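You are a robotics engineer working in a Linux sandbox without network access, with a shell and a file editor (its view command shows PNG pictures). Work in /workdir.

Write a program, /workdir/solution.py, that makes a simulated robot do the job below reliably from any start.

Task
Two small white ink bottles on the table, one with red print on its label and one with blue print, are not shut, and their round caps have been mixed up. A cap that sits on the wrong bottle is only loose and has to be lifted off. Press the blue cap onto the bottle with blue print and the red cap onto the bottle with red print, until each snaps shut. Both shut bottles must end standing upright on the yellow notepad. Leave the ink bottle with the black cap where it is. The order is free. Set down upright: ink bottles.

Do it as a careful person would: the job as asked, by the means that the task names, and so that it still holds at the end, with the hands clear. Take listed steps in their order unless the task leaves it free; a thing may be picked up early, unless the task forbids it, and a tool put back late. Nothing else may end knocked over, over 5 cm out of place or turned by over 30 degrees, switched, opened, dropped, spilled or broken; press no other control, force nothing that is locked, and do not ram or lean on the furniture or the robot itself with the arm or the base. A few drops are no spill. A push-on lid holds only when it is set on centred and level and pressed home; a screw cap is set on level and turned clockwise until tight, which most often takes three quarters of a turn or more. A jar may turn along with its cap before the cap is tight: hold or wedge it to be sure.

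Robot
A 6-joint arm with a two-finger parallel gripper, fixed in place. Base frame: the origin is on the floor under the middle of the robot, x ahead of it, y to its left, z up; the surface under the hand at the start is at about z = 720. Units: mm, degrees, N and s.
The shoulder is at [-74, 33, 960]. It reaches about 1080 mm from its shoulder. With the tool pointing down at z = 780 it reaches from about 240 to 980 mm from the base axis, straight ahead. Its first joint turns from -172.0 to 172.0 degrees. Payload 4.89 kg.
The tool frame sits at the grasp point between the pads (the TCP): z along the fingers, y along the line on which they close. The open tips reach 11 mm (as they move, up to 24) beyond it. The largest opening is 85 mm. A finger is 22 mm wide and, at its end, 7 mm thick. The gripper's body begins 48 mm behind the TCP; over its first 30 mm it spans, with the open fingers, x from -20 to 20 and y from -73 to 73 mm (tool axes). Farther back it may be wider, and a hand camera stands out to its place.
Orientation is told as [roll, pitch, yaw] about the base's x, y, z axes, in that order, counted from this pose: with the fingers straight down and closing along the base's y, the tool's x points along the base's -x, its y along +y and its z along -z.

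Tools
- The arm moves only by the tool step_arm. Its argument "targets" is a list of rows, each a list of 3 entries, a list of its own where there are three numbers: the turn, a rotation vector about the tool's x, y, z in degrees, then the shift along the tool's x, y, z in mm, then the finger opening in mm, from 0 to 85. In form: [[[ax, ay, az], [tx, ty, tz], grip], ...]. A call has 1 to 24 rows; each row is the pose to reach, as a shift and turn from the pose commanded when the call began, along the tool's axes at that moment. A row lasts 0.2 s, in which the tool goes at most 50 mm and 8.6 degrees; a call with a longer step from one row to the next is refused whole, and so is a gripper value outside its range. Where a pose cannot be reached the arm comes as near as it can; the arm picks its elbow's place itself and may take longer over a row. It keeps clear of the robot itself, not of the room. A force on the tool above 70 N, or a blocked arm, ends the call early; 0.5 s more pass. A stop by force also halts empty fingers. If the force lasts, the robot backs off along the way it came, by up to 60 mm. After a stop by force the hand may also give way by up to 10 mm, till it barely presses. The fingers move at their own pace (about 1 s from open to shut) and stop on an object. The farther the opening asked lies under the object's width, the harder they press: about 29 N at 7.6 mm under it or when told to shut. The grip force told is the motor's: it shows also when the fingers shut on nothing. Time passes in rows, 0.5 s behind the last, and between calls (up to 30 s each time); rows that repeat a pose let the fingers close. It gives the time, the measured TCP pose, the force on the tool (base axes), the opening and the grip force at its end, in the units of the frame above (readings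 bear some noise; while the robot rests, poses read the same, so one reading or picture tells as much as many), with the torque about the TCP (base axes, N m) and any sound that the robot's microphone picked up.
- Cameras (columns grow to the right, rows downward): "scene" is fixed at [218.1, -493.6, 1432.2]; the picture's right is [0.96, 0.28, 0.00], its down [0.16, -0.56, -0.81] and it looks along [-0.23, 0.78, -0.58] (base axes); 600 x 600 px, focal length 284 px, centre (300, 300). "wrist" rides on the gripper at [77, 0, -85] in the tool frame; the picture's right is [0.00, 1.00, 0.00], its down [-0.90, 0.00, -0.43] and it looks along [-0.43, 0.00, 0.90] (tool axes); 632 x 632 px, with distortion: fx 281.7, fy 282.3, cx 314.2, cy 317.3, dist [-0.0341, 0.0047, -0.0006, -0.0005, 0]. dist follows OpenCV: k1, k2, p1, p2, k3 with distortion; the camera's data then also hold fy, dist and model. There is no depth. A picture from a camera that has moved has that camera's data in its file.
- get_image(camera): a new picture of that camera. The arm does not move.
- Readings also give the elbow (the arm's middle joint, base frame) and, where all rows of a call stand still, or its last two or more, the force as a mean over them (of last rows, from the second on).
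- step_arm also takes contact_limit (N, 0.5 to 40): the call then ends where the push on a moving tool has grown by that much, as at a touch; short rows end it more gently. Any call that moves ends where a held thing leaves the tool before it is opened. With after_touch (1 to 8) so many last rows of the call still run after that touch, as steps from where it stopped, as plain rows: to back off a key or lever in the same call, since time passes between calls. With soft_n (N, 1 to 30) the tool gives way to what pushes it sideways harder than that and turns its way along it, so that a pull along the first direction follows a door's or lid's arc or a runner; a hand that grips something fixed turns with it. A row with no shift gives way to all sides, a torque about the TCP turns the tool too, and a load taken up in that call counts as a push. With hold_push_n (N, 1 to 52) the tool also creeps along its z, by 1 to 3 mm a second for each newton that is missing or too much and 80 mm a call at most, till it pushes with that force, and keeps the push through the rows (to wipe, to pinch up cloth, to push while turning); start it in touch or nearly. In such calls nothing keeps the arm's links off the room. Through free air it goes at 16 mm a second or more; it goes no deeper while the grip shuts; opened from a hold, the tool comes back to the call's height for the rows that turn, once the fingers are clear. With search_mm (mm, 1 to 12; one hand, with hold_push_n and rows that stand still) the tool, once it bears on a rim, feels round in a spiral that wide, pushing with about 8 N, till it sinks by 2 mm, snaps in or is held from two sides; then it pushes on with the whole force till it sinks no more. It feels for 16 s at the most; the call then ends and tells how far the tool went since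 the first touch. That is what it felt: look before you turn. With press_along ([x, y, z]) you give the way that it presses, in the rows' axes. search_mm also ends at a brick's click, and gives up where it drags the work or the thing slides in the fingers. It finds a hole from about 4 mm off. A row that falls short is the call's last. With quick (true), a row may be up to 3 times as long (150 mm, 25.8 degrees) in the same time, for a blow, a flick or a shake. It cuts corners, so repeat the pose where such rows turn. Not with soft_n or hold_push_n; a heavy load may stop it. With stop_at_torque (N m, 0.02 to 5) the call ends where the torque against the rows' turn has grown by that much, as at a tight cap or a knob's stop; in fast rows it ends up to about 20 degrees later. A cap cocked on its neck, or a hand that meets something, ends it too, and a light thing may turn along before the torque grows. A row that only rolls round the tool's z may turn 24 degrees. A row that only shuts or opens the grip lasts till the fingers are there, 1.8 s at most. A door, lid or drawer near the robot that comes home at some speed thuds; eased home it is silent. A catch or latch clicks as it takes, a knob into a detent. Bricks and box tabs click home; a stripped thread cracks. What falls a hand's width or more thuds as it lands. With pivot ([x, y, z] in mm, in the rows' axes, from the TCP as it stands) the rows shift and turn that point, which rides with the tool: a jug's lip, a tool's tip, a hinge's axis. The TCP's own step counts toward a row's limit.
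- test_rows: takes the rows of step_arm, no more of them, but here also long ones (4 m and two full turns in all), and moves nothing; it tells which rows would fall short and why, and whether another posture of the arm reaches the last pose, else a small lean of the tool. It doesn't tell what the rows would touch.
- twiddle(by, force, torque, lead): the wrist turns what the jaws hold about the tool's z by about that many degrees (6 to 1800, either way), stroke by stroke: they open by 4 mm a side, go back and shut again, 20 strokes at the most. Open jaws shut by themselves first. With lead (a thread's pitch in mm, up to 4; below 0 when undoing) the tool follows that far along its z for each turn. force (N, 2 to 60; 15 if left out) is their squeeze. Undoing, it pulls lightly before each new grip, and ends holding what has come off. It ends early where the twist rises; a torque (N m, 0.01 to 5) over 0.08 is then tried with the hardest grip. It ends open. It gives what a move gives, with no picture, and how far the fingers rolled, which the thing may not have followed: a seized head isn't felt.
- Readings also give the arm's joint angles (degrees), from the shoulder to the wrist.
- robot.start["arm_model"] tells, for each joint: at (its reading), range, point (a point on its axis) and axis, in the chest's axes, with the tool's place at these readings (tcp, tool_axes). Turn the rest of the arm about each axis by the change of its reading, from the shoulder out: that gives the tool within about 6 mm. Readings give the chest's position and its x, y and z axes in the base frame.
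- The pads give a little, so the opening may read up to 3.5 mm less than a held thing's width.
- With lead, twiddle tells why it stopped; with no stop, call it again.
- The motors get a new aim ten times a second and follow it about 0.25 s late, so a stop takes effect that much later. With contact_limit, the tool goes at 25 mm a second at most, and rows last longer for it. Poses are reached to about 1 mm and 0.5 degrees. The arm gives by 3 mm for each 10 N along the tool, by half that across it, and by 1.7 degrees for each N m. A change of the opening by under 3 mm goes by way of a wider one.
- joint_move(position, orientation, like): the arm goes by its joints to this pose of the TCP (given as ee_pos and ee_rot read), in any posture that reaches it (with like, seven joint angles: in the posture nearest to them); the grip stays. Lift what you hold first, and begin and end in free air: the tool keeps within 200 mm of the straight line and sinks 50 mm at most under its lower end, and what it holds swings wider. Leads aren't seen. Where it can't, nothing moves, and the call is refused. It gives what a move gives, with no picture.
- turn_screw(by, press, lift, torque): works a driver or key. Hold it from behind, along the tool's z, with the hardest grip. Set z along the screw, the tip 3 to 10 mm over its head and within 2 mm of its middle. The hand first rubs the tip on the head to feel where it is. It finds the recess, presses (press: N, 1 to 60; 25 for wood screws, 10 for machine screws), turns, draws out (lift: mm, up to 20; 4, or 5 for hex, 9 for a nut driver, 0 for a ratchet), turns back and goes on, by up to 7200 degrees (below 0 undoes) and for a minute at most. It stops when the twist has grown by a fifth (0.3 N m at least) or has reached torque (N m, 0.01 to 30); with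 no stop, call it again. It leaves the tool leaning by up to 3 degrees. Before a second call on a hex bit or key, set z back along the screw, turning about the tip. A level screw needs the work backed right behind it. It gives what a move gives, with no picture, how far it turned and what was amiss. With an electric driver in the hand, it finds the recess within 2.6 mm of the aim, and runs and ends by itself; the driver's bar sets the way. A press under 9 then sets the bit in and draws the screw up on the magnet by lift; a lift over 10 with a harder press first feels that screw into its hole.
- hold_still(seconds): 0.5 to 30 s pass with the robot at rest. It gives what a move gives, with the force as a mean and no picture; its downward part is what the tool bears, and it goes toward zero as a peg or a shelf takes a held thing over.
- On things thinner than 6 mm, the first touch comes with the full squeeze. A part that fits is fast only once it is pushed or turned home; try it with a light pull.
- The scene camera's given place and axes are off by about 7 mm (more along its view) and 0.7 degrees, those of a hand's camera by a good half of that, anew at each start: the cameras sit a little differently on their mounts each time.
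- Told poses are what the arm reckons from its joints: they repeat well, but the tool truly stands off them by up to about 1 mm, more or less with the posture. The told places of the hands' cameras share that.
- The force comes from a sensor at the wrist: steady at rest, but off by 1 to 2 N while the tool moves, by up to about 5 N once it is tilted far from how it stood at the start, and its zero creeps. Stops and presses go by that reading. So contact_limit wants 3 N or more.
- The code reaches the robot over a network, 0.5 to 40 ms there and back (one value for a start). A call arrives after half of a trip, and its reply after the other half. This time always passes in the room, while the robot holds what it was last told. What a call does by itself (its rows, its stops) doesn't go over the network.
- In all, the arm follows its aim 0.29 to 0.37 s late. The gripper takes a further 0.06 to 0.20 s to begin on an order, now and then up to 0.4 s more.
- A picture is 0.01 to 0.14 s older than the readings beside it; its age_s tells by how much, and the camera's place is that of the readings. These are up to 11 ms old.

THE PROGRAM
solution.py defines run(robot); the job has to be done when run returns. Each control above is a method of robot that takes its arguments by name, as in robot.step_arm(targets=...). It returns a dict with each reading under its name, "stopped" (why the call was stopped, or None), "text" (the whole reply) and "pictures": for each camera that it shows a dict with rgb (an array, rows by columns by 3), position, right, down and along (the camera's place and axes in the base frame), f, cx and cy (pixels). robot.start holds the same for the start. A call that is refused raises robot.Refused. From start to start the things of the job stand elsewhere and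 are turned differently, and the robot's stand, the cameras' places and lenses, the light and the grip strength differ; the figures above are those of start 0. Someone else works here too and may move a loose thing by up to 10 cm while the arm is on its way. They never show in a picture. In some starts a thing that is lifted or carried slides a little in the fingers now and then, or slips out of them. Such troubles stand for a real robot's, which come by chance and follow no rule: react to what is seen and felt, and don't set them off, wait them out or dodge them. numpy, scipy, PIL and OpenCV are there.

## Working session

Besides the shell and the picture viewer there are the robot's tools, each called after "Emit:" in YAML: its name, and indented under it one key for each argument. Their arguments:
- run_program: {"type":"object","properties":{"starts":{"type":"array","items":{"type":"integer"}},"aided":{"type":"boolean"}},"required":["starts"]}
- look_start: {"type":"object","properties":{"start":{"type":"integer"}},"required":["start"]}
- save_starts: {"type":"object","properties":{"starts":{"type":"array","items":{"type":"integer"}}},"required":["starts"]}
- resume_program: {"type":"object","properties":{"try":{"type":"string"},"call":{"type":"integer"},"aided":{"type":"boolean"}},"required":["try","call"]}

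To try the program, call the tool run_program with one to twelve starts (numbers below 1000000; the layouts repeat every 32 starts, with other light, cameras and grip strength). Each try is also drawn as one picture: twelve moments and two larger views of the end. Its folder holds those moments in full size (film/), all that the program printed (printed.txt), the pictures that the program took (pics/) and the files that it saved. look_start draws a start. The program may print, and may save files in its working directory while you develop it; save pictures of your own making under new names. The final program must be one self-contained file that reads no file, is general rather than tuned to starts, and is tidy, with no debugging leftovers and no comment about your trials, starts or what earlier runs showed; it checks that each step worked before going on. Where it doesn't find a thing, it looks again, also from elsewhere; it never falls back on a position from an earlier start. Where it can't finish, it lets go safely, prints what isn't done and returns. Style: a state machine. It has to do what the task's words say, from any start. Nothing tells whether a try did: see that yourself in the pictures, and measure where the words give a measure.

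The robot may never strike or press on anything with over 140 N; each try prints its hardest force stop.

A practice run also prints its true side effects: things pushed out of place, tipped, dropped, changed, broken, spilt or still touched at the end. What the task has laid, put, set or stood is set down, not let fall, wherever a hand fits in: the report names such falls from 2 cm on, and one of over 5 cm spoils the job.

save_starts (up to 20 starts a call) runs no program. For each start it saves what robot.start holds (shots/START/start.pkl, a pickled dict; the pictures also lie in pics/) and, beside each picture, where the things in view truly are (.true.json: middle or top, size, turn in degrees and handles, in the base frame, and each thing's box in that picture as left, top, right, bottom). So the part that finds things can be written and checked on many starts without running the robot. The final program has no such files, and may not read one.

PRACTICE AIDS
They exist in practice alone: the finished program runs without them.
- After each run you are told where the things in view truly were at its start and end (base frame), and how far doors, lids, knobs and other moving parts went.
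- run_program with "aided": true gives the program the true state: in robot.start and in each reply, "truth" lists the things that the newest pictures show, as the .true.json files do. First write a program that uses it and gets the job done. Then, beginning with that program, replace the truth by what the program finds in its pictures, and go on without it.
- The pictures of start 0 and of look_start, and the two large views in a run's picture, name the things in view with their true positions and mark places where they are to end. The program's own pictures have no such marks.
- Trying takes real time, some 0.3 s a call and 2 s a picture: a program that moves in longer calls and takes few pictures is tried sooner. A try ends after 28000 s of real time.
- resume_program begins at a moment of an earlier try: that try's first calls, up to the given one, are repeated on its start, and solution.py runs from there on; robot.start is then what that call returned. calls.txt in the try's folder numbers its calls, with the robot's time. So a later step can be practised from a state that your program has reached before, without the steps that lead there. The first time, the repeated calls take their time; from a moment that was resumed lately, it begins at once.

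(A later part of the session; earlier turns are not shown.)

```bash
cd /workdir; d=$(ls -d runs/* | tail -1); cut -c1-260 $d/printed.txt
```

```text
STATE survey None
  #1 3.3 p[151.0, 563.2, 1020.0] r[0.2, 0.0, 80.9] f[0.1, 0.0, -0.9] g85.1/0 
  #2 picture
     saw [('blue', 'B', None, [202.9, 482.6, 778.5]), ('red', '-', None, [302.4, 670.2, 733.4]), (None, 'B', None, [140.9, 566.8, 775.8]), ('black', 'B', None, [410.1, 492.0, 778.5])]
  #3 5.4 p[177.0, 730.1, 1020.3] r[0.0, -11.7, 80.8] f[0.7, 0.4, -0.4] g85.1/0 
  #4 picture
     saw [('red', '-', None, [302.4, 673.6, 733.4])]
  #5 7.9 p[187.6, 431.9, 951.4] r[0.0, -0.3, 73.4] f[-0.1, 0.1, 0.3] g85.1/0 
  #6 picture
     saw [('blue', 'B', None, [202.8, 479.2, 778.5]), ('red', '-', None, [302.3, 667.0, 733.4]), (None, 'B', 'blue', [141.2, 563.0, 775.7])]
  #7 9.5 p[133.8, 514.8, 950.9] r[-0.3, 0.2, 82.0] f[0.0, 0.4, 0.3] g85.1/0 
  #8 picture
     saw [('blue', 'B', None, [201.5, 481.5, 778.5]), (None, 'B', 'blue', [140.1, 565.4, 775.6]), ('black', 'B', None, [408.4, 491.3, 778.5])]
  #9 11.8 p[371.9, 476.4, 1019.0] r[0.4, -0.3, 56.9] f[0.0, 0.1, -0.1] g85.1/0 
  #10 picture
     saw [('blue', 'B', None, [206.6, 480.1, 778.5]), ('red', '-', None, [305.1, 667.6, 733.4]), (None, 'B', 'blue', [144.4, 563.9, 775.7]), ('black', 'B', None, [413.1, 489.9, 778.5])]
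  #11 14.0 p[190.7, 429.3, 954.0] r[-0.3, 0.1, 72.9] f[0.4, -0.3, 0.0] g85.1/0 
  #12 picture
     saw [('blue', 'B', None, [202.8, 479.5, 778.5]), ('red', '-', None, [302.2, 667.9, 733.4]), (None, 'B', 'blue', [141.1, 563.4, 775.7])]
  #13 16.6 p[465.3, 619.5, 1018.3] r[0.1, -11.7, 56.9] f[0.8, 0.0, -0.2] g85.1/0 
  #14 picture
     saw [('red', '-', None, [306.8, 670.5, 733.4]), ('black', 'B', None, [414.5, 492.8, 778.5])]
  #15 19.4 p[187.5, 429.1, 953.4] r[-0.1, -0.1, 73.4] f[0.3, -0.2, 0.0] g85.1/0 
  #16 picture
     saw [('blue', 'B', None, [203.1, 479.6, 778.5]), ('red', '-', None, [302.7, 668.1, 733.4]), (None, 'B', 'blue', [141.3, 563.6, 775.7])]
  #17 21.9 p[-86.1, 550.8, 1020.7] r[-0.1, -0.1, 104.7] f[0.7, -0.6, 0.1] g85.1/0 
  #18 picture
     saw [('blue', 'B', 'red', [198.4, 483.4, 778.5]), ('red', '-', None, [299.2, 671.4, 733.4]), (None, 'B', 'blue', [137.2, 567.2, 775.8])]
     pad (array([193.74, 790.89, 728.  ]), array([186.37, 145.26]), 10.713123321533203)
STATE calibrate None
  #19 24.6 p[190.8, 456.5, 942.9] r[0.1, 0.1, 74.3] f[-0.5, 0.2, -0.2] g85.1/0 
  #20 picture
     saw [('blue', 'B', 'red', [202.8, 480.1, 778.5]), ('red', '-', None, [302.2, 668.1, 733.4]), (None, 'B', 'blue', [141.1, 564.0, 775.7])]
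  #21 27.5 p[196.9, 485.3, 843.1] r[0.0, -0.1, 143.2] f[0.2, 0.0, -0.3] g85.1/0 
  #22 picture
     saw [('blue', 'B', 'red', [203.0, 482.2, 778.5]), ('red', '-', None, [300.0, 668.5, 733.4]), (None, 'B', 'blue', [141.3, 565.4, 775.4])]
  #23 30.3 p[154.9, 563.6, 833.4] r[-0.1, 0.1, 73.7] f[0.2, -0.3, 0.3] g85.1/0 
  #24 picture
     saw [('blue', 'B', 'red', [200.6, 482.2, 778.5]), (None, 'B', 'blue', [140.2, 565.2, 774.8])]
  #25 32.0 p[288.8, 523.8, 833.4] r[0.1, 0.0, 73.8] f[-0.6, 0.1, -0.2] g85.1/0 
  #26 picture
     saw [('blue', 'B', 'red', [205.7, 480.6, 778.5]), ('red', '-', None, [302.8, 666.2, 733.4]), (None, 'B', 'blue', [144.1, 563.5, 775.0]), ('black', 'B', None, [408.5, 490.2, 778.5])]
  #27 33.6 p[200.4, 472.5, 875.8] r[-0.1, -20.0, 73.2] f[1.1, 0.3, -0.5] g85.1/0 
  #28 picture
     saw [('blue', 'B', 'red', [202.9, 480.1, 778.5]), (None, 'B', 'blue', [141.6, 564.0, 775.3])]
  #29 36.5 p[209.4, 480.8, 843.2] r[0.0, 0.2, 3.5] f[-0.2, -0.6, -0.1] g85.1/0 
  #30 picture
     saw [('blue', 'B', 'red', [199.7, 478.8, 778.5]), (None, 'B', 'blue', [139.3, 562.0, 775.2])]
  #31 39.1 p[199.1, 467.1, 934.1] r[0.1, -0.4, 73.6] f[-0.2, -0.1, -0.2] g85.1/0 
  #32 picture
     saw [('blue', 'B', 'red', [203.1, 480.1, 778.5]), ('red', '-', None, [302.5, 668.0, 733.4]), (None, 'B', 'blue', [141.4, 564.0, 775.6])]
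     mount [ 1.83  1.4  -5.16  0.19  0.15  0.04]
STATE plan None
STATE take_cap blue
  #33 40.9 p[137.8, 536.4, 939.6] r[-0.1, 0.3, 81.6] f[0.1, -0.1, -0.1] g85.1/0 
  #34 picture
     saw [('blue', 'B', 'red', [200.3, 481.1, 778.5]), (None, 'B', 'blue', [137.6, 566.4, 775.8]), ('black', 'B', None, [410.4, 491.1, 778.5])]
  #35 42.5 p[192.3, 454.7, 943.1] r[0.2, 0.1, 73.8] f[-0.3, -0.1, 0.1] g85.1/0 
  #36 picture
     saw [('blue', 'B', 'red', [200.8, 480.7, 778.5]), ('red', '-', None, [301.3, 670.7, 733.4])]
  #37 44.3 p[260.8, 507.0, 824.1] r[-0.3, 0.0, 73.8] f[-0.2, -0.1, 0.2] g52.4/0 
  #38 picture
  #39 45.6 p[164.3, 534.7, 823.9] r[-0.5, -0.1, 73.8] f[0.1, -0.3, 0.0] g52.4/0 
  #40 picture
     measured blue [200.43 481.15 777.94]
  #41 46.8 p[201.0, 481.6, 818.2] r[-0.2, -0.2, 73.8] f[-0.5, 0.3, -0.1] g52.4/0 
  #42 48.6 p[199.9, 481.1, 789.1] r[-0.3, -0.1, 73.8] f[-0.2, -0.4, 0.4] g52.4/0 
  #43 picture
  #44 50.4 p[199.9, 481.0, 789.2] r[-0.3, -0.1, 73.8] f[0.0, -0.2, 0.8] g31.5/28 ['mean force: [-0.09, -0.46, 0.78]']
     grasped [-0.31 -0.45 11.01]
  #45 52.2 p[199.9, 481.1, 804.6] r[-0.3, -0.1, 73.8] f[0.0, -0.1, -0.4] g31.5/29  TRUE cap in hand [ 1.06 -0.31 17.6 ] tilt 0
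STATE set_cap blue
  #46 53.3 p[200.2, 480.7, 822.5] r[-0.3, -0.1, 73.8] f[-0.2, 0.1, -0.6] g31.5/29  TRUE cap in hand [ 0.76  0.09 17.5 ] tilt 0
  #47 55.0 p[192.9, 601.9, 822.6] r[0.2, 0.0, 82.1] f[0.2, -0.4, 0.4] g31.2/28  TRUE cap in hand [ 0.88 -0.28 15.6 ] tilt 1
  #48 picture
  #49 56.5 p[94.0, 614.3, 823.3] r[0.2, 0.0, 82.2] f[0.5, -0.1, 0.2] g31.2/29  TRUE cap in hand [ 1.42  0.76 15.3 ] tilt 1
  #50 picture
     measured None [137.56 565.99 776.63]
     held [-1.52 -0.08 10.98] 0.45
  #51 57.8 p[137.3, 564.7, 821.9] r[0.3, 0.0, 82.1] f[0.1, 0.1, -0.3] g31.2/29  TRUE cap in hand [ 0.73  0.12 14.9 ] tilt 1
  #52 59.1 p[137.4, 564.5, 806.4] r[0.2, 0.0, 82.1] f[0.1, -0.1, 0.5] g31.2/29  TRUE cap in hand [ 0.55  0.27 15.4 ] tilt 1
  #53 60.2 p[137.5, 564.4, 804.3] r[0.2, 0.0, 82.1] f[-0.2, -0.2, 0.2] g31.2/28  TRUE cap in hand [ 0.46  0.39 15.3 ] tilt 1
  #54 61.1 p[137.3, 564.6, 802.6] r[0.2, 0.0, 82.1] f[-0.2, -0.4, 0.1] g31.2/29  TRUE cap in hand [ 1.63  0.02 15.6 ] tilt 1
  #55 63.3 p[137.5, 565.1, 798.1] r[0.2, 0.0, 82.1] f[-0.2, -0.3, 0.4] g31.2/28 ['stopped in row 8: the force on the tool changed by as much as was aske'] TRUE cap in hand [ 1.16  0.29 15.1 ] tilt 1
  #56 64.2 p[137.3, 565.0, 800.0] r[0.2, 0.0, 82.1] f[0.0, 0.2, -0.2] g31.2/29  TRUE cap in hand [ 1.03  0.11 15.  ] tilt 1
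  #57 65.1 p[137.7, 564.0, 801.0] r[0.2, 0.0, 82.1] f[0.0, -0.1, -0.2] g31.2/29  TRUE cap in hand [ 1.09  0.5  15.  ] tilt 1
  #58 66.0 p[137.3, 565.0, 799.9] r[0.2, 0.0, 82.1] f[0.1, -0.4, -0.1] g31.2/28  TRUE cap in hand [ 1.03  0.11 14.9 ] tilt 1
  #59 67.5 p[137.4, 564.6, 798.0] r[0.2, 0.0, 82.1] f[-0.5, 0.1, 0.1] g31.2/28 ['stopped in row 5: the force on the tool changed by as much as was aske'] TRUE cap in hand [ 0.65  0.26 15.  ] tilt 1
  #60 68.4 p[136.5, 564.3, 799.8] r[0.2, 0.0, 82.1] f[0.4, -0.1, -0.4] g31.2/29  TRUE cap in hand [ 1.36  0.26 14.8 ] tilt 1
  #61 69.2 p[136.8, 563.6, 800.8] r[0.2, 0.0, 82.1] f[-0.1, 0.0, -0.1] g31.2/29  TRUE cap in hand [ 1.69  0.52 14.8 ] tilt 1
  #62 70.1 p[136.7, 564.1, 800.1] r[0.2, 0.0, 82.1] f[-0.2, -0.8, -0.4] g31.2/28  TRUE cap in hand [ 1.19  0.49 15.1 ] tilt 1
  #63 71.8 p[136.9, 564.4, 798.1] r[0.2, 0.0, 82.1] f[0.1, 0.0, 0.3] g31.2/28 ['stopped in row 6: the force on the tool changed by as much as was aske'] TRUE cap in hand [ 1.51  0.65 15.1 ] tilt 1
  #64 72.7 p[136.7, 564.4, 800.1] r[0.2, 0.0, 82.1] f[0.3, 0.4, -0.1] g31.2/28  TRUE cap in hand [ 1.48  0.45 15.1 ] tilt 1
  #65 73.6 p[137.1, 563.3, 801.0] r[0.2, 0.0, 82.1] f[0.0, 0.2, -0.5] g31.2/29  TRUE cap in hand [ 1.3  -0.13 15.  ] tilt 1
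  #66 74.4 p[138.2, 563.7, 800.1] r[0.2, 0.0, 82.1] f[0.1, -0.1, -0.2] g31.2/29  TRUE cap in hand [ 0.72  0.05 15.1 ] tilt 1
  #67 76.1 p[138.1, 564.0, 798.1] r[0.2, 0.0, 82.1] f[0.0, -0.4, 0.6] g31.2/29 ['stopped in row 6: the force on the tool changed by as much as was aske'] TRUE cap in hand [ 1.   -0.09 15.1 ] tilt 1
  #68 77.0 p[137.9, 563.7, 799.9] r[0.2, 0.0, 82.1] f[0.0, -0.2, -0.4] g31.2/29  TRUE cap in hand [ 0.68 -0.25 14.9 ] tilt 1
  #69 77.8 p[137.0, 563.7, 801.1] r[0.2, 0.0, 82.1] f[-0.3, 0.0, -0.4] g31.2/29  TRUE cap in hand [ 0.69 -0.15 15.1 ] tilt 1
  #70 78.7 p[137.0, 563.5, 800.0] r[0.2, 0.0, 82.1] f[0.1, -0.1, -0.1] g31.2/29  TRUE cap in hand [ 0.5  -0.12 15.  ] tilt 1
  #71 80.3 p[137.2, 563.9, 798.1] r[0.2, 0.0, 82.1] f[0.0, 0.3, 0.6] g31.2/29 ['stopped in row 5: the force on the tool changed by as much as was aske'] TRUE cap in hand [ 0.92  0.02 15.1 ] tilt 1
  #72 81.2 p[137.0, 564.0, 799.9] r[0.2, 0.0, 82.1] f[-0.1, 0.2, -0.2] g31.2/28  TRUE cap in hand [ 0.99 -0.19 14.9 ] tilt 1
  #73 82.1 p[136.5, 565.5, 801.0] r[0.2, 0.0, 82.1] f[0.1, -0.3, -0.2] g31.2/29  TRUE cap in hand [ 1.55  0.24 15.  ] tilt 1
  #74 82.9 p[136.6, 565.5, 800.3] r[0.2, 0.0, 82.1] f[-0.1, -0.2, 0.1] g31.2/29  TRUE cap in hand [ 0.58  0.47 15.3 ] tilt 1
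  #75 84.7 p[136.6, 565.6, 797.9] r[0.2, 0.0, 82.1] f[0.1, 0.1, 0.9] g31.2/29 ['stopped in row 6: the force on the tool changed by as much as was aske'] TRUE cap in hand [ 0.68  0.46 14.9 ] tilt 1
  #76 85.6 p[136.5, 565.5, 799.8] r[0.2, 0.0, 82.1] f[-0.3, 0.4, -0.1] g31.2/29  TRUE cap in hand [ 0.56  0.37 14.8 ] tilt 1
  #77 86.7 p[137.9, 565.1, 800.9] r[0.2, 0.0, 82.1] f[-0.3, 0.3, -0.2] g31.2/29  TRUE cap in hand [ 1.21  0.69 14.9 ] tilt 1
  #78 87.5 p[138.8, 565.6, 800.2] r[0.2, 0.0, 82.1] f[-0.3, 0.1, -0.3] g31.2/29  TRUE cap in hand [ 1.69  0.52 15.2 ] tilt 1
  #79 89.1 p[138.6, 564.8, 797.8] r[0.2, 0.0, 82.1] f[0.1, 0.2, 0.7] g31.2/28 ['stopped in row 6: the force on the tool changed by as much as was aske'] TRUE cap in hand [ 0.87  0.43 14.8 ] tilt 1
  #80 90.0 p[138.6, 564.7, 800.0] r[0.2, 0.0, 82.1] f[0.0, 0.2, -0.1] g31.2/29  TRUE cap in hand [ 0.78  0.45 15.  ] tilt 1
  #81 91.1 p[136.6, 563.9, 801.1] r[0.2, 0.0, 82.1] f[0.2, 0.1, -0.3] g31.2/29  TRUE cap in hand [ 0.97  0.42 15.1 ] tilt 1
  #82 92.0 p[136.3, 564.9, 800.0] r[0.2, 0.0, 82.1] f[-0.2, -0.1, 0.2] g31.2/28  TRUE cap in hand [ 0.93  0.12 15.  ] tilt 1
  #83 93.6 p[136.5, 565.3, 797.9] r[0.2, 0.0, 82.1] f[0.5, 0.2, 0.8] g31.2/29 ['stopped in row 6: the force on the tool changed by as much as was aske'] TRUE cap in hand [ 1.36  0.26 14.9 ] tilt 1
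  #84 94.5 p[136.4, 564.9, 799.8] r[0.2, 0.0, 82.1] f[0.0, 0.1, -0.1] g31.2/29  TRUE cap in hand [ 0.95  0.22 14.8 ] tilt 1
  #85 95.4 p[136.6, 564.3, 800.9] r[0.2, 0.0, 82.1] f[0.3, 0.5, -0.4] g31.2/29  TRUE cap in hand [ 1.37  0.36 14.9 ] tilt 1
  #86 96.2 p[135.9, 564.1, 800.1] r[0.2, 0.0, 82.1] f[0.0, 0.1, -0.2] g31.2/28  TRUE cap in hand [ 1.21  0.69 15.1 ] tilt 1
  #87 97.8 p[135.8, 564.0, 798.2] r[0.2, 0.0, 82.1] f[0.5, -0.2, 0.6] g31.2/29 ['stopped in row 5: the force on the tool changed by as much as was aske'] TRUE cap in hand [ 1.1  0.6 15.2] tilt 1
  #88 98.7 p[135.6, 564.2, 799.9] r[0.2, 0.0, 82.1] f[0.1, 0.0, -0.2] g31.2/28  TRUE cap in hand [ 1.27  0.38 14.9 ] tilt 1
  #89 99.6 p[137.1, 563.3, 801.0] r[0.2, 0.0, 82.1] f[0.0, 0.3, -0.4] g31.2/28  TRUE cap in hand [ 1.44  0.86 15.  ] tilt 1
  #90 100.5 p[135.8, 563.3, 800.3] r[0.2, 0.0, 82.1] f[-0.1, -0.2, 0.0] g31.2/29  TRUE cap in hand [ 1.26 -0.43 15.3 ] tilt 1
  #91 102.0 p[136.9, 563.7, 798.1] r[0.2, 0.0, 82.1] f[-0.2, -0.1, 0.5] g31.2/28 ['stopped in row 5: the force on the tool changed by as much as was aske'] TRUE cap in hand [ 0.82  0.74 15.1 ] tilt 1
  #92 102.8 p[136.7, 563.5, 800.1] r[0.2, 0.0, 82.1] f[0.0, 0.2, 0.1] g31.2/29  TRUE cap in hand [ 0.59  0.57 15.1 ] tilt 1
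  #93 103.9 p[138.2, 566.2, 801.2] r[0.2, 0.0, 82.1] f[0.3, -0.2, -0.3] g31.2/29  TRUE cap in hand [ 1.22 -0.02 15.2 ] tilt 1
  #94 104.8 p[138.2, 565.9, 799.9] r[0.2, 0.0, 82.1] f[0.8, 0.0, 0.0] g31.2/29  TRUE cap in hand [ 0.92  0.02 14.9 ] tilt 1
  #95 106.4 p[138.4, 565.7, 797.8] r[0.2, 0.0, 82.1] f[0.1, 0.1, 1.2] g31.2/28 ['stopped in row 6: the force on the tool changed by as much as was aske'] TRUE cap in hand [ 0.75  0.25 14.8 ] tilt 1
  #96 107.3 p[138.2, 565.7, 800.0] r[0.2, 0.0, 82.1] f[0.3, 0.1, -0.1] g31.2/29  TRUE cap in hand [ 0.72  0.05 15.  ] tilt 1
  #97 108.4 p[137.8, 563.5, 800.7] r[0.2, 0.0, 82.1] f[0.2, 0.2, -0.5] g31.2/28  TRUE cap in hand [ 1.6   0.53 14.7 ] tilt 1
  #98 109.2 p[138.2, 562.6, 799.9] r[0.2, 0.0, 82.1] f[-0.1, 0.6, -0.4] g31.2/29  TRUE cap in hand [ 0.62  0.06 14.9 ] tilt 1
  #99 110.8 p[138.1, 562.7, 798.2] r[0.2, 0.0, 82.1] f[0.0, 0.2, 0.8] g31.2/29 ['stopped in row 5: the force on the tool changed by as much as was aske'] TRUE cap in hand [ 0.71 -0.05 15.2 ] tilt 1
  #100 111.6 p[138.2, 562.8, 800.1] r[0.2, 0.0, 82.1] f[0.2, 0.4, 0.1] g31.2/29  TRUE cap in hand [ 0.82  0.04 15.1 ] tilt 1
set_cap: the cap doesn't go over the neck
STATE recover blue
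STATE give_up blue
Not done: the blue bottle isn't shut; the blue bottle doesn't stand on the notepad; the red bottle isn't shut; the red bottle doesn't stand on the notepad
....................................................................................................................................................................................................................................................................
cpu 8 visits {'survey': 1, 'calibrate': 1, 'plan': 1, 'take_cap': 1, 'set_cap': 1, 'recover': 1, 'give_up': 1}
```

```bash
cd /workdir && ls && wc -l dev/*.py && cat dev/p1_vision.py
```

```text
__pycache__
dev
pics
runs
shots
solution.py
start0
summ.py
    58 dev/fit0.py
  1030 dev/full.py
    50 dev/hook.py
    59 dev/lib.py
    14 dev/mont.py
   390 dev/p1_vision.py
   181 dev/p2_arm.py
   459 dev/p3_job.py
    13 dev/t_detect.py
  2254 total
"""Shut the red and the blue ink bottle with their own caps and stand both on the notepad.

Lengths are in mm, angles in degrees and forces in N, all in the robot's base frame.
"""
import heapq
import itertools
from collections import Counter, namedtuple
from dataclasses import dataclass

import cv2
import numpy as np
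from scipy import ndimage
from scipy.optimize import least_squares
from scipy.spatial.transform import Rotation

# ---------------------------------------------------------------- the things of the job

COLOURS = ("blue", "red")
TABLE_Z = 720.0
PAD_THICKNESS = 8.0
PAD_PAGE = (148.0, 192.0)       # the yellow page, without its binding
CAP_RADIUS = 16.0
CAP_HEIGHT = 13.4
BOTTLE_RADIUS = 22.0
RIM_HEIGHT = 56.0               # of an open bottle
CAPPED_HEIGHT = 58.5
BAND_HEIGHT = 34.0              # of the coloured band round the label

# Round shapes, as rings (radius, height over the middle of the top face).
CAP_RINGS = ((CAP_RADIUS, -CAP_HEIGHT), (CAP_RADIUS, -1.2), (CAP_RADIUS - 1.2, 0.0))
MOUTH_RINGS = ((10.0, 0.0),)

UP = np.array([0.0, 0.0, 1.0])
FINGER_HALF_WIDTH = 11.0


def tip_length(opening):
    """How far the fingertips reach beyond the TCP at this opening."""
    return float(np.interp(opening, (0, 32, 44, 60, 85), (24.0, 23.5, 21.9, 18.9, 10.7)))


def heading(angle):
    """The level unit vector(s) at this angle from the base's x."""
    angle = np.radians(angle)
    return np.stack([np.cos(angle), np.sin(angle), np.zeros_like(angle)], -1)


def bearing(vector):
    return float(np.degrees(np.arctan2(vector[1], vector[0])))


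def gap(a, b):
    """The level distance between two points."""
    return float(np.hypot(a[0] - b[0], a[1] - b[1]))


def at_height(point, z):
    return np.array([point[0], point[1], z])


def turn(vector):
    return Rotation.from_rotvec(vector, degrees=True).as_matrix()


@dataclass
class Thing:
    """A loose cap, a capped bottle or an open bottle."""
    top: np.ndarray             # middle of the cap's top face, or of the open mouth
    cap: str = None             # the cap's colour; None for an open bottle
    is_bottle: bool = False
    label: str = None           # the colour of a bottle's print, once it has been read

    @property
    def rings(self):
        return CAP_RINGS if self.cap else MOUTH_RINGS

    @property
    def height(self):
        if not self.is_bottle:
            return CAP_HEIGHT
        return CAPPED_HEIGHT if self.cap else RIM_HEIGHT


@dataclass
class Pad:
    middle: np.ndarray
    axes: np.ndarray            # rows: the level directions of its two sides
    half_size: np.ndarray

    def margin(self, point):
        """How far a point lies inside the page's edge (below 0: outside)."""
        local = (np.asarray(point)[..., :2] - self.middle[:2]) @ self.axes.T
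        return np.min(self.half_size - np.abs(local), axis=-1)


# ---------------------------------------------------------------- pictures

class View:
    """A picture with the geometry that links it to the room.

    `mount` is the camera's true place against its told one (shift, then rotation vector, in the
    camera's axes). It is shared between views, so that calibrating it improves them all.
    `hand` is (position, axes, opening, holding) for a camera that looks past the fingers.
    """

    def __init__(self, picture, mount, hand=None):
        self.rgb = self._balanced(picture["rgb"])
        self.mount, self.hand = mount, hand
        left, _, right = np.linalg.svd(
            np.column_stack([picture["right"], picture["down"], picture["along"]]))
        self.told_axes, self.told_eye = left @ right, np.array(picture["position"], float)
        self.focal = np.array([picture["f"], picture.get("fy", picture["f"])])
        self.centre = np.array([picture["cx"], picture["cy"]])
        self.distortion = np.array(picture.get("dist", np.zeros(5)), float)

    @staticmethod
    def _balanced(rgb):
        """Scale the colours so that the white table reads about (1, 1, 1)."""
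        rgb = rgb.astype(np.float32)
        pixels = cv2.blur(rgb, (5, 5))[::4, ::4].reshape(-1, 3)
        pixels = pixels[pixels.min(1) > 0.68 * pixels.max(1)]
        light = pixels.sum(1)
        white = np.median(pixels[light >= np.percentile(light, 70)], axis=0)
        return rgb / np.maximum(white, 1.0)

    @property
    def eye(self):
        return self.told_eye + self.told_axes @ self.mount[:3]

    def _in_camera(self, points, mount):
        return ((points - self.told_eye) @ self.told_axes - mount[:3]) @ turn(mount[3:])

    def project(self, points, mount=None):
        local = self._in_camera(points, self.mount if mount is None else mount)
        depth = np.maximum(local[..., 2], 1.0)
        x, y = np.clip(local[..., 0] / depth, -2, 2), np.clip(local[..., 1] / depth, -2, 2)
        k1, k2, p1, p2, k3 = self.distortion
        r2 = x * x + y * y
        radial = 1 + r2 * (k1 + r2 * (k2 + r2 * k3))
        return self.centre + self.focal * np.stack(
            [x * radial + 2 * p1 * x * y + p2 * (r2 + 2 * x * x),
             y * radial + 2 * p2 * x * y + p1 * (r2 + 2 * y * y)], -1)

    def unproject(self, pixel, z):
        """The point at height z that shows at this pixel, or None above the horizon."""
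        plain = ((np.asarray(pixel, float) - self.centre) / self.focal).reshape(1, 1, 2)
        x, y = cv2.undistortPoints(plain, np.eye(3), self.distortion)[0, 0]
        ray = self.told_axes @ turn(self.mount[3:]) @ np.array([x, y, 1.0])
        return self.eye + ray * (z - self.eye[2]) / ray[2] if ray[2] < -0.05 else None

    def sees(self, points):
        """Which points lie inside the picture and aren't hidden by the hand."""
        pixels = self.project(points)
        size = np.array(self.rgb.shape[1::-1])
        seen = np.all((pixels > 3) & (pixels < size - 4), axis=-1)
        if self.hand is None:
            return seen
        position, axes, opening, holding = self.hand
        eye, ray = (self.eye - position) @ axes, (points - self.eye) @ axes
        share = (eye[0] - FINGER_HALF_WIDTH) / np.maximum(-ray[..., 0], 1e-6)
        y, z = eye[1] + share * ray[..., 1], eye[2] + share * ray[..., 2]
        past_tips = z > tip_length(opening) + (14 if holding else 5)
        between_fingers = (np.abs(y) < 0.42 * opening) & (z > -36) & (not holding)
        return seen & (past_tips | between_fingers)

    def colours_at(self, pixels, image=None):
        pixels = pixels.astype(np.float32)
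        return cv2.remap(self.rgb if image is None else image, pixels[..., 0], pixels[..., 1],
                         cv2.INTER_LINEAR, borderMode=cv2.BORDER_REPLICATE)

    def plan(self, z, middle, reach, cell):
        """The level plane at z as seen from straight above: points, colours, visibility."""
        steps = np.arange(-reach, reach + cell, cell)
        x, y = np.meshgrid(middle[0] + steps, middle[1] + steps)
        points = np.stack([x, y, np.full_like(x, z)], -1)
        return points, self.colours_at(self.project(points)), self.sees(points)


def tint(rgb, colour):
    """How strongly each pixel shows this colour: about 0 for grey, up to 1 for a pure one."""
    red, green, blue = rgb[..., 0], rgb[..., 1], rgb[..., 2]
    if colour == "red":
        return (red - np.maximum(green, blue)) / (red + 0.08)
    if colour == "blue":
        return (blue - np.maximum(red, green)) / (blue + 0.08)
    if colour == "yellow":
        return (green - blue - np.maximum(red - 1.12 * green, 0) * 2) / (green + 0.08)
    return 0.85 - rgb.max(-1) / 0.9


# ---------------------------------------------------------------- fitting round things

NORMALS = heading(np.arange(0, 360, 6.0))[:, :2]
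RING = heading(np.arange(0, 360, 2.0))


class Outline:
    """The edge of a dark round shape, traced to a fraction of a pixel near where it is expected."""

    def __init__(self, view, rings, top, search, axes=np.eye(3)):
        self.view = view
        surface = np.vstack([RING * radius + UP * height for radius, height in rings])
        pixels = view.project(top + surface @ axes.T)
        extreme = np.argmax(pixels @ NORMALS.T, axis=0)
        self.surface = surface[extreme]
        steps = np.arange(-search - 2, search + 2.01, 0.25)
        lines = pixels[extreme, None] + steps[:, None] * NORMALS[:, None]
        sideways = NORMALS[:, None, ::-1] * [-1, 1]
        light = sum(view.colours_at(lines + k * sideways).mean(-1) for k in (-1, 0, 1)) / 3
        slope = 4 * ndimage.gaussian_filter1d(light, 2.5, axis=1, order=1)
        rows, peak = np.arange(len(NORMALS)), np.argmax(slope[:, 8:-8], axis=1) + 8
        before, best, after = (slope[rows, peak + k] for k in (-1, 0, 1))
        shift = 0.5 * (before - after) / np.minimum(before - 2 * best + after, -1e-9)
        found = steps[peak] + 0.25 * np.clip(shift, -1, 1)
        self.edge = pixels[extreme] + found[:, None] * NORMALS
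        self.weight = np.clip((best - 0.02) / 0.08, 0, 1) * (best >= np.maximum(before, after))

    def distances(self, top, axes=np.eye(3), mount=None):
        """From the traced edge out to the outline of the shape placed like this, in pixels."""
        pixels = self.view.project(top + self.surface @ axes.T, mount)
        return np.sum((pixels - self.edge) * NORMALS, axis=1)

    def errors(self, top, axes=np.eye(3), mount=None):
        """The distances for a least-squares fit, with faint and stray edges counting little."""
        distances = self.distances(top, axes, mount)
        return self.weight * distances / (1 + (distances / 0.4) ** 2) ** 0.25

    def support(self, top, axes=np.eye(3)):
        """The share of the outline along which the picture has a matching edge."""
        return float(np.mean((self.weight > 0.15) & (np.abs(self.distances(top, axes)) < 0.9)))


def solve(errors, guess):
    """The values near the guess that make the listed errors smallest."""
    change = least_squares(lambda step: np.concatenate(errors(guess + step)),
                           np.zeros(len(guess)), ftol=1e-4, max_nfev=30).x
    return guess + change


def fit_round(views, rings, guess, height_play, searches=(4.0, 2.0, 1.5)):
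    """Fit an upright round shape to pictures of it: (middle of its top, its outlines)."""
    top = np.array(guess, float)
    for search in searches:
        outlines = [Outline(view, rings, top, search) for view in views]
        top = solve(lambda p: [outline.errors(p) for outline in outlines]
                    + [[(p[2] - guess[2]) / height_play]], top)
    return top, outlines


# ---------------------------------------------------------------- finding things

def read_label(view, foot):
    """The colour of the band round a bottle that stands here, or None where it doesn't show."""
    toward = heading(bearing(view.eye - foot) + np.linspace(-60, 60, 25))
    heights = BAND_HEIGHT + np.linspace(-7, 7, 15)
    points = foot + BOTTLE_RADIUS * toward[:, None] + heights[:, None] * UP
    sight = view.eye - points[:, 7]
    facing = np.sum(sight * toward, axis=1) > 0.12 * np.linalg.norm(sight, axis=1)
    usable = facing & view.sees(points).all(axis=1)
    if usable.sum() < 8:
        return None
    rgb = view.colours_at(view.project(points[usable]))
    red_over_blue = (rgb[..., 0] - rgb[..., 2]) / (rgb.mean(-1) + 0.1)
    red, blue = np.median(red_over_blue.max(1)), np.median(-red_over_blue.min(1))
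    if max(red, blue) < 0.16 or abs(red - blue) < 0.14:
        return None
    return "red" if red > blue else "blue"


def in_plain_view(view, top, radius):
    drop = view.eye[2] - top[2]
    return (gap(view.eye, top) < 1.5 * drop and np.linalg.norm(view.eye - top) < 620
            and view.sees(top + radius * RING[::15]).all())


def find_caps(view, colour):
    """Caps of this colour, lying loose or on a bottle; their size tells which."""
    mask = (tint(cv2.GaussianBlur(view.rgb, (0, 0), 1.0), colour) > 0.4).astype(np.uint8)
    mask = cv2.morphologyEx(mask, cv2.MORPH_CLOSE, np.ones((3, 3), np.uint8))
    depth = cv2.distanceTransform(ndimage.binary_fill_holes(mask).astype(np.uint8), cv2.DIST_L2, 5)
    blobs, count = ndimage.label(depth > 3)
    found = []
    for blob in range(1, count + 1):
        thickness = depth * (blobs == blob)
        row, column = ndimage.center_of_mass(thickness > 0.7 * thickness.max())
        fits = []
        for is_bottle, height in ((False, CAP_HEIGHT), (True, CAPPED_HEIGHT)):
            middle = view.unproject((column, row), TABLE_Z + height - CAP_HEIGHT / 2)
            if middle is None or not in_plain_view(view, middle, CAP_RADIUS):
                continue
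            distance = np.linalg.norm(middle - view.eye)
            radius = CAP_RADIUS * view.focal[0] / distance
            if not 0.6 * radius < thickness.max() < 1.7 * radius:
                continue
            top, (outline,) = fit_round([view], CAP_RINGS, middle + UP * CAP_HEIGHT / 2, 30.0,
                                        (max(3.0, 0.25 * radius), 2.0, 1.5))
            off_level = abs(top[2] - TABLE_Z - height - PAD_THICKNESS / 2)
            if outline.support(top) > 0.75 and off_level < 10 + 0.03 * distance:
                level = TABLE_Z + height + np.clip(top[2] - TABLE_Z - height, 0, PAD_THICKNESS) * (
                    distance < 250)
                top = view.eye + (top - view.eye) * (level - view.eye[2]) / (top[2] - view.eye[2])
                fits.append((off_level, Thing(top, colour, is_bottle)))
        if fits:
            found.append(min(fits, key=lambda fit: fit[0])[1])
    return found


def find_mouths(view):
    """Open bottles, by the dark round mouth in its white rim."""
    level, radius = TABLE_Z + RIM_HEIGHT, MOUTH_RINGS[0][0]
    reach = min(480.0, 1.5 * (view.eye[2] - level))
    points, rgb, seen = view.plan(level, view.eye, reach, 1.25)
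    light = cv2.GaussianBlur(np.log(rgb.mean(-1) + 0.15), (0, 0), 1.0)
    slope_y, slope_x = np.gradient(light)
    score = np.zeros_like(light)
    for dx, dy in NORMALS[::3]:
        outward = np.clip((slope_x * dx + slope_y * dy) / 0.05, -1, 1)
        score += ndimage.shift(outward, np.round(np.array([-dy, -dx]) * radius / 1.25), order=0)
    score *= seen / len(NORMALS[::3])
    found = []
    for row, column in np.argwhere((score > 0.6) & (score == ndimage.maximum_filter(score, 15))):
        guess = points[row, column]
        if not in_plain_view(view, guess, radius + 3) or any(gap(guess, f.top) < 20 for f in found):
            continue
        top, (outline,) = fit_round([view], MOUTH_RINGS, guess, 1.0, (3.0, 1.5))
        rim = view.colours_at(view.project(top + (radius + 2) * RING[None, ::5]))[0]
        inside = view.colours_at(view.project(top + 0.5 * radius * RING[None, ::5]))[0]
        plain = max(np.median(tint(part, colour)) for part in (rim, inside) for colour in COLOURS)
        if (outline.support(top) > 0.6 and plain < 0.3 and np.percentile(rim.mean(1), 15) > 0.3
                and inside.mean() < 0.75 * rim.mean()):
            found.append(Thing(top, None, True))
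    return found


def find_things(view, but=None):
    """All caps and bottles in plain view, but for the cap of the given colour."""
    things = [cap for colour in COLOURS if colour != but for cap in find_caps(view, colour)]
    things += find_mouths(view)
    for thing in things:
        if thing.is_bottle:
            thing.label = read_label(view, thing.top - UP * thing.height)
    return things + [cap for cap in find_caps(view, "black")
                     if cap.is_bottle and all(gap(cap.top, other.top) > 35 for other in things)]


def calibrate(mount, tracks):
    """Fit the camera's mount, in place, to things that were each seen from several poses.

    `tracks` is a list of (thing, the height of its top, the views that show it).
    """
    tops = np.array([thing.top for thing, _, _ in tracks])
    heights = np.array([height for _, height, _ in tracks])
    for search in (9.0, 4.0, 2.0, 1.5):
        outlines = [[Outline(view, thing.rings, top, search) for view in views]
                    for (thing, _, views), top in zip(tracks, tops)]

        def errors(values):
            trial, places = values[:6], values[6:].reshape(-1, 3)
            return [outline.errors(place, mount=trial) for place, traced in zip(places, outlines)
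                    for outline in traced] + [trial[:3] / 6, trial[3:] / 0.6, places[:, 2] - heights]

        values = solve(errors, np.concatenate([mount, tops.ravel()]))
        mount[:], tops = values[:6], values[6:].reshape(-1, 3)
    return float(np.mean([outline.support(top) for top, traced in zip(tops, outlines)
                          for outline in traced]))


def find_pad(view, middle, reach):
    """The yellow page as (Pad, whether all of it shows), or None."""
    cell = 2.0
    points, rgb, seen = view.plan(TABLE_Z + PAD_THICKNESS, middle, reach, cell)
    rgb = cv2.GaussianBlur(rgb, (0, 0), 1.0)
    mask = ((tint(rgb, "yellow") > 0.32) & (rgb[..., 1] > 0.3) & seen).astype(np.uint8)
    mask = cv2.morphologyEx(mask, cv2.MORPH_CLOSE, np.ones((5, 5), np.uint8))
    disc = cv2.getStructuringElement(cv2.MORPH_ELLIPSE, (23, 23))
    cores, count = ndimage.label(cv2.morphologyEx(mask, cv2.MORPH_OPEN, disc))
    pads = []
    for core in range(1, count + 1):
        page = (mask > 0) & (cv2.dilate((cores == core).astype(np.uint8), disc) > 0)
        centre, size, angle = cv2.minAreaRect(points[page][:, :2].astype(np.float32))
        area = page.sum() * cell ** 2 / np.prod(PAD_PAGE)
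        if 0.15 < area < 1.5 and max(size) < 1.45 * PAD_PAGE[1]:
            whole = np.all(np.abs(np.sort(size) - PAD_PAGE) < 12) and area > 0.65
            pad = Pad(at_height(centre, TABLE_Z + PAD_THICKNESS),
                      heading(np.array([angle, angle + 90.0]))[:, :2], np.array(size) / 2)
            pads.append((bool(whole), area, pad))
    if not pads:
        return None
    whole, _, pad = max(pads, key=lambda entry: entry[:2])
    return pad, whole
```

```bash
cd /workdir && cat dev/p2_arm.py && cat dev/hook.py dev/build.sh
```

```text
# ---------------------------------------------------------------- the arm

class Trouble(Exception):
    """A step didn't go as planned; the state machine looks again and carries on from there."""


class Pose(namedtuple("Pose", "position yaw tilt")):
    """A TCP pose. The fingers lean out toward `yaw` by `tilt` and close across that direction."""

    @property
    def axes(self):
        return tool_axes([0.0, -self.tilt, self.yaw])

    def shifted(self, shift):
        return self._replace(position=self.position + shift)


def tool_axes(roll_pitch_yaw):
    return Rotation.from_euler("xyz", roll_pitch_yaw, degrees=True).as_matrix() * [-1, 1, -1]


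def pose_with(local, point, yaw, tilt):
    """The pose that brings a point given in the tool's axes to a point in the room."""
    return Pose(point - tool_axes([0.0, -tilt, yaw]) @ local, yaw, tilt)


class Arm:
    """Straight moves to absolute poses, and the arm's reach."""

    WRIST_BACK, WRIST_SIDE, WRIST_LINK = 242.0, 133.0, 100.0
    STRETCH = (230.0, 800.0)        # shoulder to wrist, well inside the elbow's range
    ROWS, ROW_TURN = 20, 8.0

    def __init__(self, robot):
        self.robot, self.reading = robot, robot.start
        self.shoulder = np.add(robot.start["chest position"], robot.start["arm_model"]["point"][0])
        self.opening = float(min(robot.start["grip_width"], 85.0))
        _, pitch, yaw = robot.start["ee_rot"]
        # Rows count from the commanded pose, which is never told: this is the estimate of it.
        self.aim, self.aim_axes = Pose(self.position, yaw, -pitch), self.axes

    @property
    def position(self):
        return np.array(self.reading["ee_pos"])

    @property
    def axes(self):
        return tool_axes(self.reading["ee_rot"])

    @property
    def width(self):
        return self.reading["grip_width"]

    def outward(self, point):
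        return bearing(point - self.shoulder)

    def reaches(self, pose):
        along = pose.axes[:, 2]
        wrist = pose.position - self.WRIST_BACK * along - self.shoulder
        swing = bearing(wrist) - np.degrees(np.arcsin(
            self.WRIST_SIDE / max(np.hypot(wrist[0], wrist[1]), self.WRIST_SIDE)))
        across = heading(swing + 90.0)
        link = np.cross(along, across)
        wrist = wrist - self.WRIST_SIDE * across - self.WRIST_LINK * link / np.linalg.norm(link)
        return (self.STRETCH[0] < np.linalg.norm(wrist) < self.STRETCH[1]
                and abs(swing) < 165 and abs(swing - pose.yaw) < 160)

    def move(self, goal, pace=45.0, contact=None, trust=1.0):
        """Go straight to a pose at `pace` mm a row. Returns whether a contact ended the move.

        `trust` is how far the pose measured at the end replaces the estimate of the commanded one.
        """
        while True:
            start = self.aim
            way, spin, lean = (b - a for a, b in zip(start, goal))
            turns = abs(spin) + abs(lean) > 1e-6
            count = max(1, int(np.ceil(max(np.linalg.norm(way) / pace,
                                           np.hypot(spin, lean) / self.ROW_TURN))))
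            rows = []
            for row in range(1, min(count, self.ROWS) + 1):
                pose = Pose(*(a + d * row / count for a, d in zip(start, (way, spin, lean))))
                change = self.aim_axes.T @ pose.axes if turns else np.eye(3)
                rows.append([Rotation.from_matrix(change).as_rotvec(degrees=True).tolist(),
                             (self.aim_axes.T @ (pose.position - start.position)).tolist(),
                             self.opening])
            options = {} if contact is None else {"contact_limit": contact}
            self.reading = self.robot.step_arm(targets=rows, **options)
            stopped = self.reading["stopped"]
            if stopped and contact is not None and "as much as was asked" in stopped:
                share = (self.position - start.position) @ way / (way @ way)
                self.aim = start.shifted(way * np.clip(share, 0, 1))
                return True
            if stopped:
                self.take_measured()
                raise Trouble(f"a move was stopped ({stopped})")
            if turns:
                self.aim_axes = self.axes
            self.aim = pose.shifted(trust * (self.position - pose.position))
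            if count <= self.ROWS:
                return False

    def take_measured(self):
        _, pitch, yaw = self.reading["ee_rot"]
        yaw = self.aim.yaw + (yaw - self.aim.yaw + 180) % 360 - 180
        self.aim, self.aim_axes = Pose(self.position, yaw, -pitch), self.axes

    def lift(self, rise, **options):
        return self.move(self.aim.shifted(rise * UP), **options)

    def fingers(self, opening):
        self.opening = float(opening)
        self.reading = self.robot.step_arm(targets=[[[0, 0, 0], [0, 0, 0], self.opening]] * 2)

    def heard_snap(self):
        return any(line.startswith("heard") and ("snap" in line or "click" in line)
                   for line in self.reading["text"].splitlines())


# ---------------------------------------------------------------- keeping clear

CAMERA = np.array([77.0, 0.0, -85.0])
CLEAR_Z = TABLE_Z + PAD_THICKNESS + CAPPED_HEIGHT + 12      # over every bottle


def hand_balls(opening):
    """The hand as balls in the tool's axes: (centres, radii)."""
    tip, half = tip_length(opening), opening / 2
    balls = [(*CAMERA, 34.0), (0, 0, -85, 40.0)]
    for side in (-1, 1):
        balls += [(x, side * (half + 5), tip - 6, 6.0) for x in (-6, 6)]
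        balls += [(0, side * (half + 7), tip - 20, 13.0), (0, side * (half + 12), tip - 40, 17.0),
                  (0, side * (half / 2 + 34), -38, 18.0), (0, side * 55, -64, 20.0)]
    balls = np.array(balls)
    return balls[:, :3], balls[:, 3]


def hand_clearance(pose, opening, things):
    """The least distance between the hand and any of the things."""
    centres, radii = hand_balls(opening)
    centres = pose.position + centres @ pose.axes.T
    least = np.inf
    for thing in things:
        radius = BOTTLE_RADIUS if thing.is_bottle else CAP_RADIUS
        beside = np.hypot(*(centres - thing.top)[:, :2].T) - radius
        above = centres[:, 2] - thing.top[2]
        least = min(least, np.min(np.hypot(np.maximum(beside, 0), np.maximum(above, 0)) - radii))
    return least


def hovering(pose, opening):
    """The pose, raised as far as it takes for the hand to pass over every bottle."""
    centres, radii = hand_balls(opening)
    lowest = np.min(pose.position[2] + centres @ pose.axes[2] - radii)
    return pose.shifted(UP * max(0.0, CLEAR_Z - lowest))


def route(start, goal, discs):
    """The corners of the shortest level way round discs [(middle, radius)], or None."""
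    discs = [(middle[:2], min(radius, gap(middle, start) - 1, gap(middle, goal) - 1))
             for middle, radius in discs]
    nodes = [start[:2], goal[:2]] + [middle + 1.08 * radius * direction
                                     for middle, radius in discs for direction in NORMALS[::5]]

    def free(a, b):
        way = b - a
        return all(gap(middle, a + way * np.clip((middle - a) @ way / (way @ way + 1e-9), 0, 1))
                   >= radius for middle, radius in discs)

    queue, reached = [(0.0, [0])], set()
    while queue:
        length, path = heapq.heappop(queue)
        if path[-1] == 1:
            return [nodes[index] for index in path[1:]]
        if path[-1] not in reached:
            reached.add(path[-1])
            for index, node in enumerate(nodes):
                if index not in reached and free(nodes[path[-1]], node):
                    heapq.heappush(queue, (length + gap(nodes[path[-1]], node) + 5, path + [index]))
    return None


# ======== development logging (not part of the final program) ========
import pickle as _pk, time as _time, traceback as _tb
np.set_printoptions(precision=2, suppress=True, linewidth=200)
_LOG = []
def _brief(l):
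    extra=[x[:70] for x in l['text'].split('\n') if not x.startswith(('time_s','ee_','ft_f','torque','grip_w','finger_f','joint','elbow','chest'))]
    return '%.1f p%s r%s f%s g%.1f/%.0f %s'%(l['time_s'],l['ee_pos'],l['ee_rot'],l['ft_force'],l['grip_width'],l['finger_force'],extra or '')
class _Spy:
    def __init__(s, robot): s.r=robot; s.start=robot.start; s.Refused=robot.Refused; s.n=0; s.last=robot.start; s.job=None
    def __getattr__(s, name):
        def call(**kw):
            r=getattr(s.r,name)(**kw); s.n+=1
            if name=='get_image':
                j=s.job
                _LOG.append(dict(n=s.n,pic={k:v for k,v in r['pictures']['wrist'].items() if k!='rgb'},rgb=cv2.imencode('.png',r['pictures']['wrist']['rgb'])[1],truth=r.get('truth'),
                                 reading={k:v for k,v in s.last.items() if k in('ee_pos','ee_rot','grip_width')},held=j and j.held and dict(vars(j.held)),mount=j and j.mount.copy()))
                print('  #%d picture'%s.n)
            else:
                s.last=r; t=''
                j=s.job
                if j and j.held and r.get('truth'):
                    R=tool_axes(r['ee_rot']); c=[(np.linalg.norm(np.subtract(x['centre'],r['ee_pos'])),x) for x in r['truth'] if x['name']=='refill pot cap']
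                    if c: x=min(c,key=lambda q:q[0])[1]; t=' TRUE cap in hand %s tilt %s'%(R.T@np.subtract(x['centre'],r['ee_pos']),x['tilt'])
                print('  #%d'%s.n,_brief(r)+t)
            return r
        return call
def _wrap(name):
    f=getattr(Job,name)
    def g(self,*a,**k):
        if name in _STATES: print('STATE',name,self.colour)
        r=f(self,*a,**k)
        if name=='look': print('     saw',[(t.cap,'B' if t.is_bottle else '-',t.label,t.top.round(1).tolist()) for t in r[1]])
        if name=='measure': print('     measured',a[0].cap,a[0].top)
        if name=='see_held': print('     held',self.held.top,r)
        if name=='grasp': print('     grasped',self.held.top)
        if name=='calibrate': print('     mount',self.mount)
        if name in('look_at_pad','survey'): print('     pad',self.pad and (self.pad.middle,self.pad.half_size*2,bearing(self.pad.axes[0])))
        return r
    setattr(Job,name,g)
_STATES=[n for n in 'survey calibrate plan take_cap set_cap press_cap push_cap park_cap take_bottle carry_bottle verify recover give_up flip_cap raise_bottle level_cap'.split() if hasattr(Job,n)]
for _n in _STATES+['look','measure','see_held','grasp','look_at_pad']: _wrap(_n)
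def run(robot):
    spy=_Spy(robot); t=_time.process_time()
    try:
        spy.job=Job(spy); spy.job.run()
    except Exception: print(_tb.format_exc())
    _pk.dump(_LOG,open('log.pkl','wb'))
    print('.'*1500); print('cpu %.0f'%(_time.process_time()-t), 'visits',dict(spy.job.visits))
#!/bin/bash
cd /workdir; cat dev/p1_vision.py dev/p2_arm.py dev/p3_job.py > dev/full.py
if [ "$1" = final ]; then cp dev/full.py solution.py; else cat dev/full.py dev/hook.py $1 > solution.py; fi
python3 -m py_compile solution.py
```

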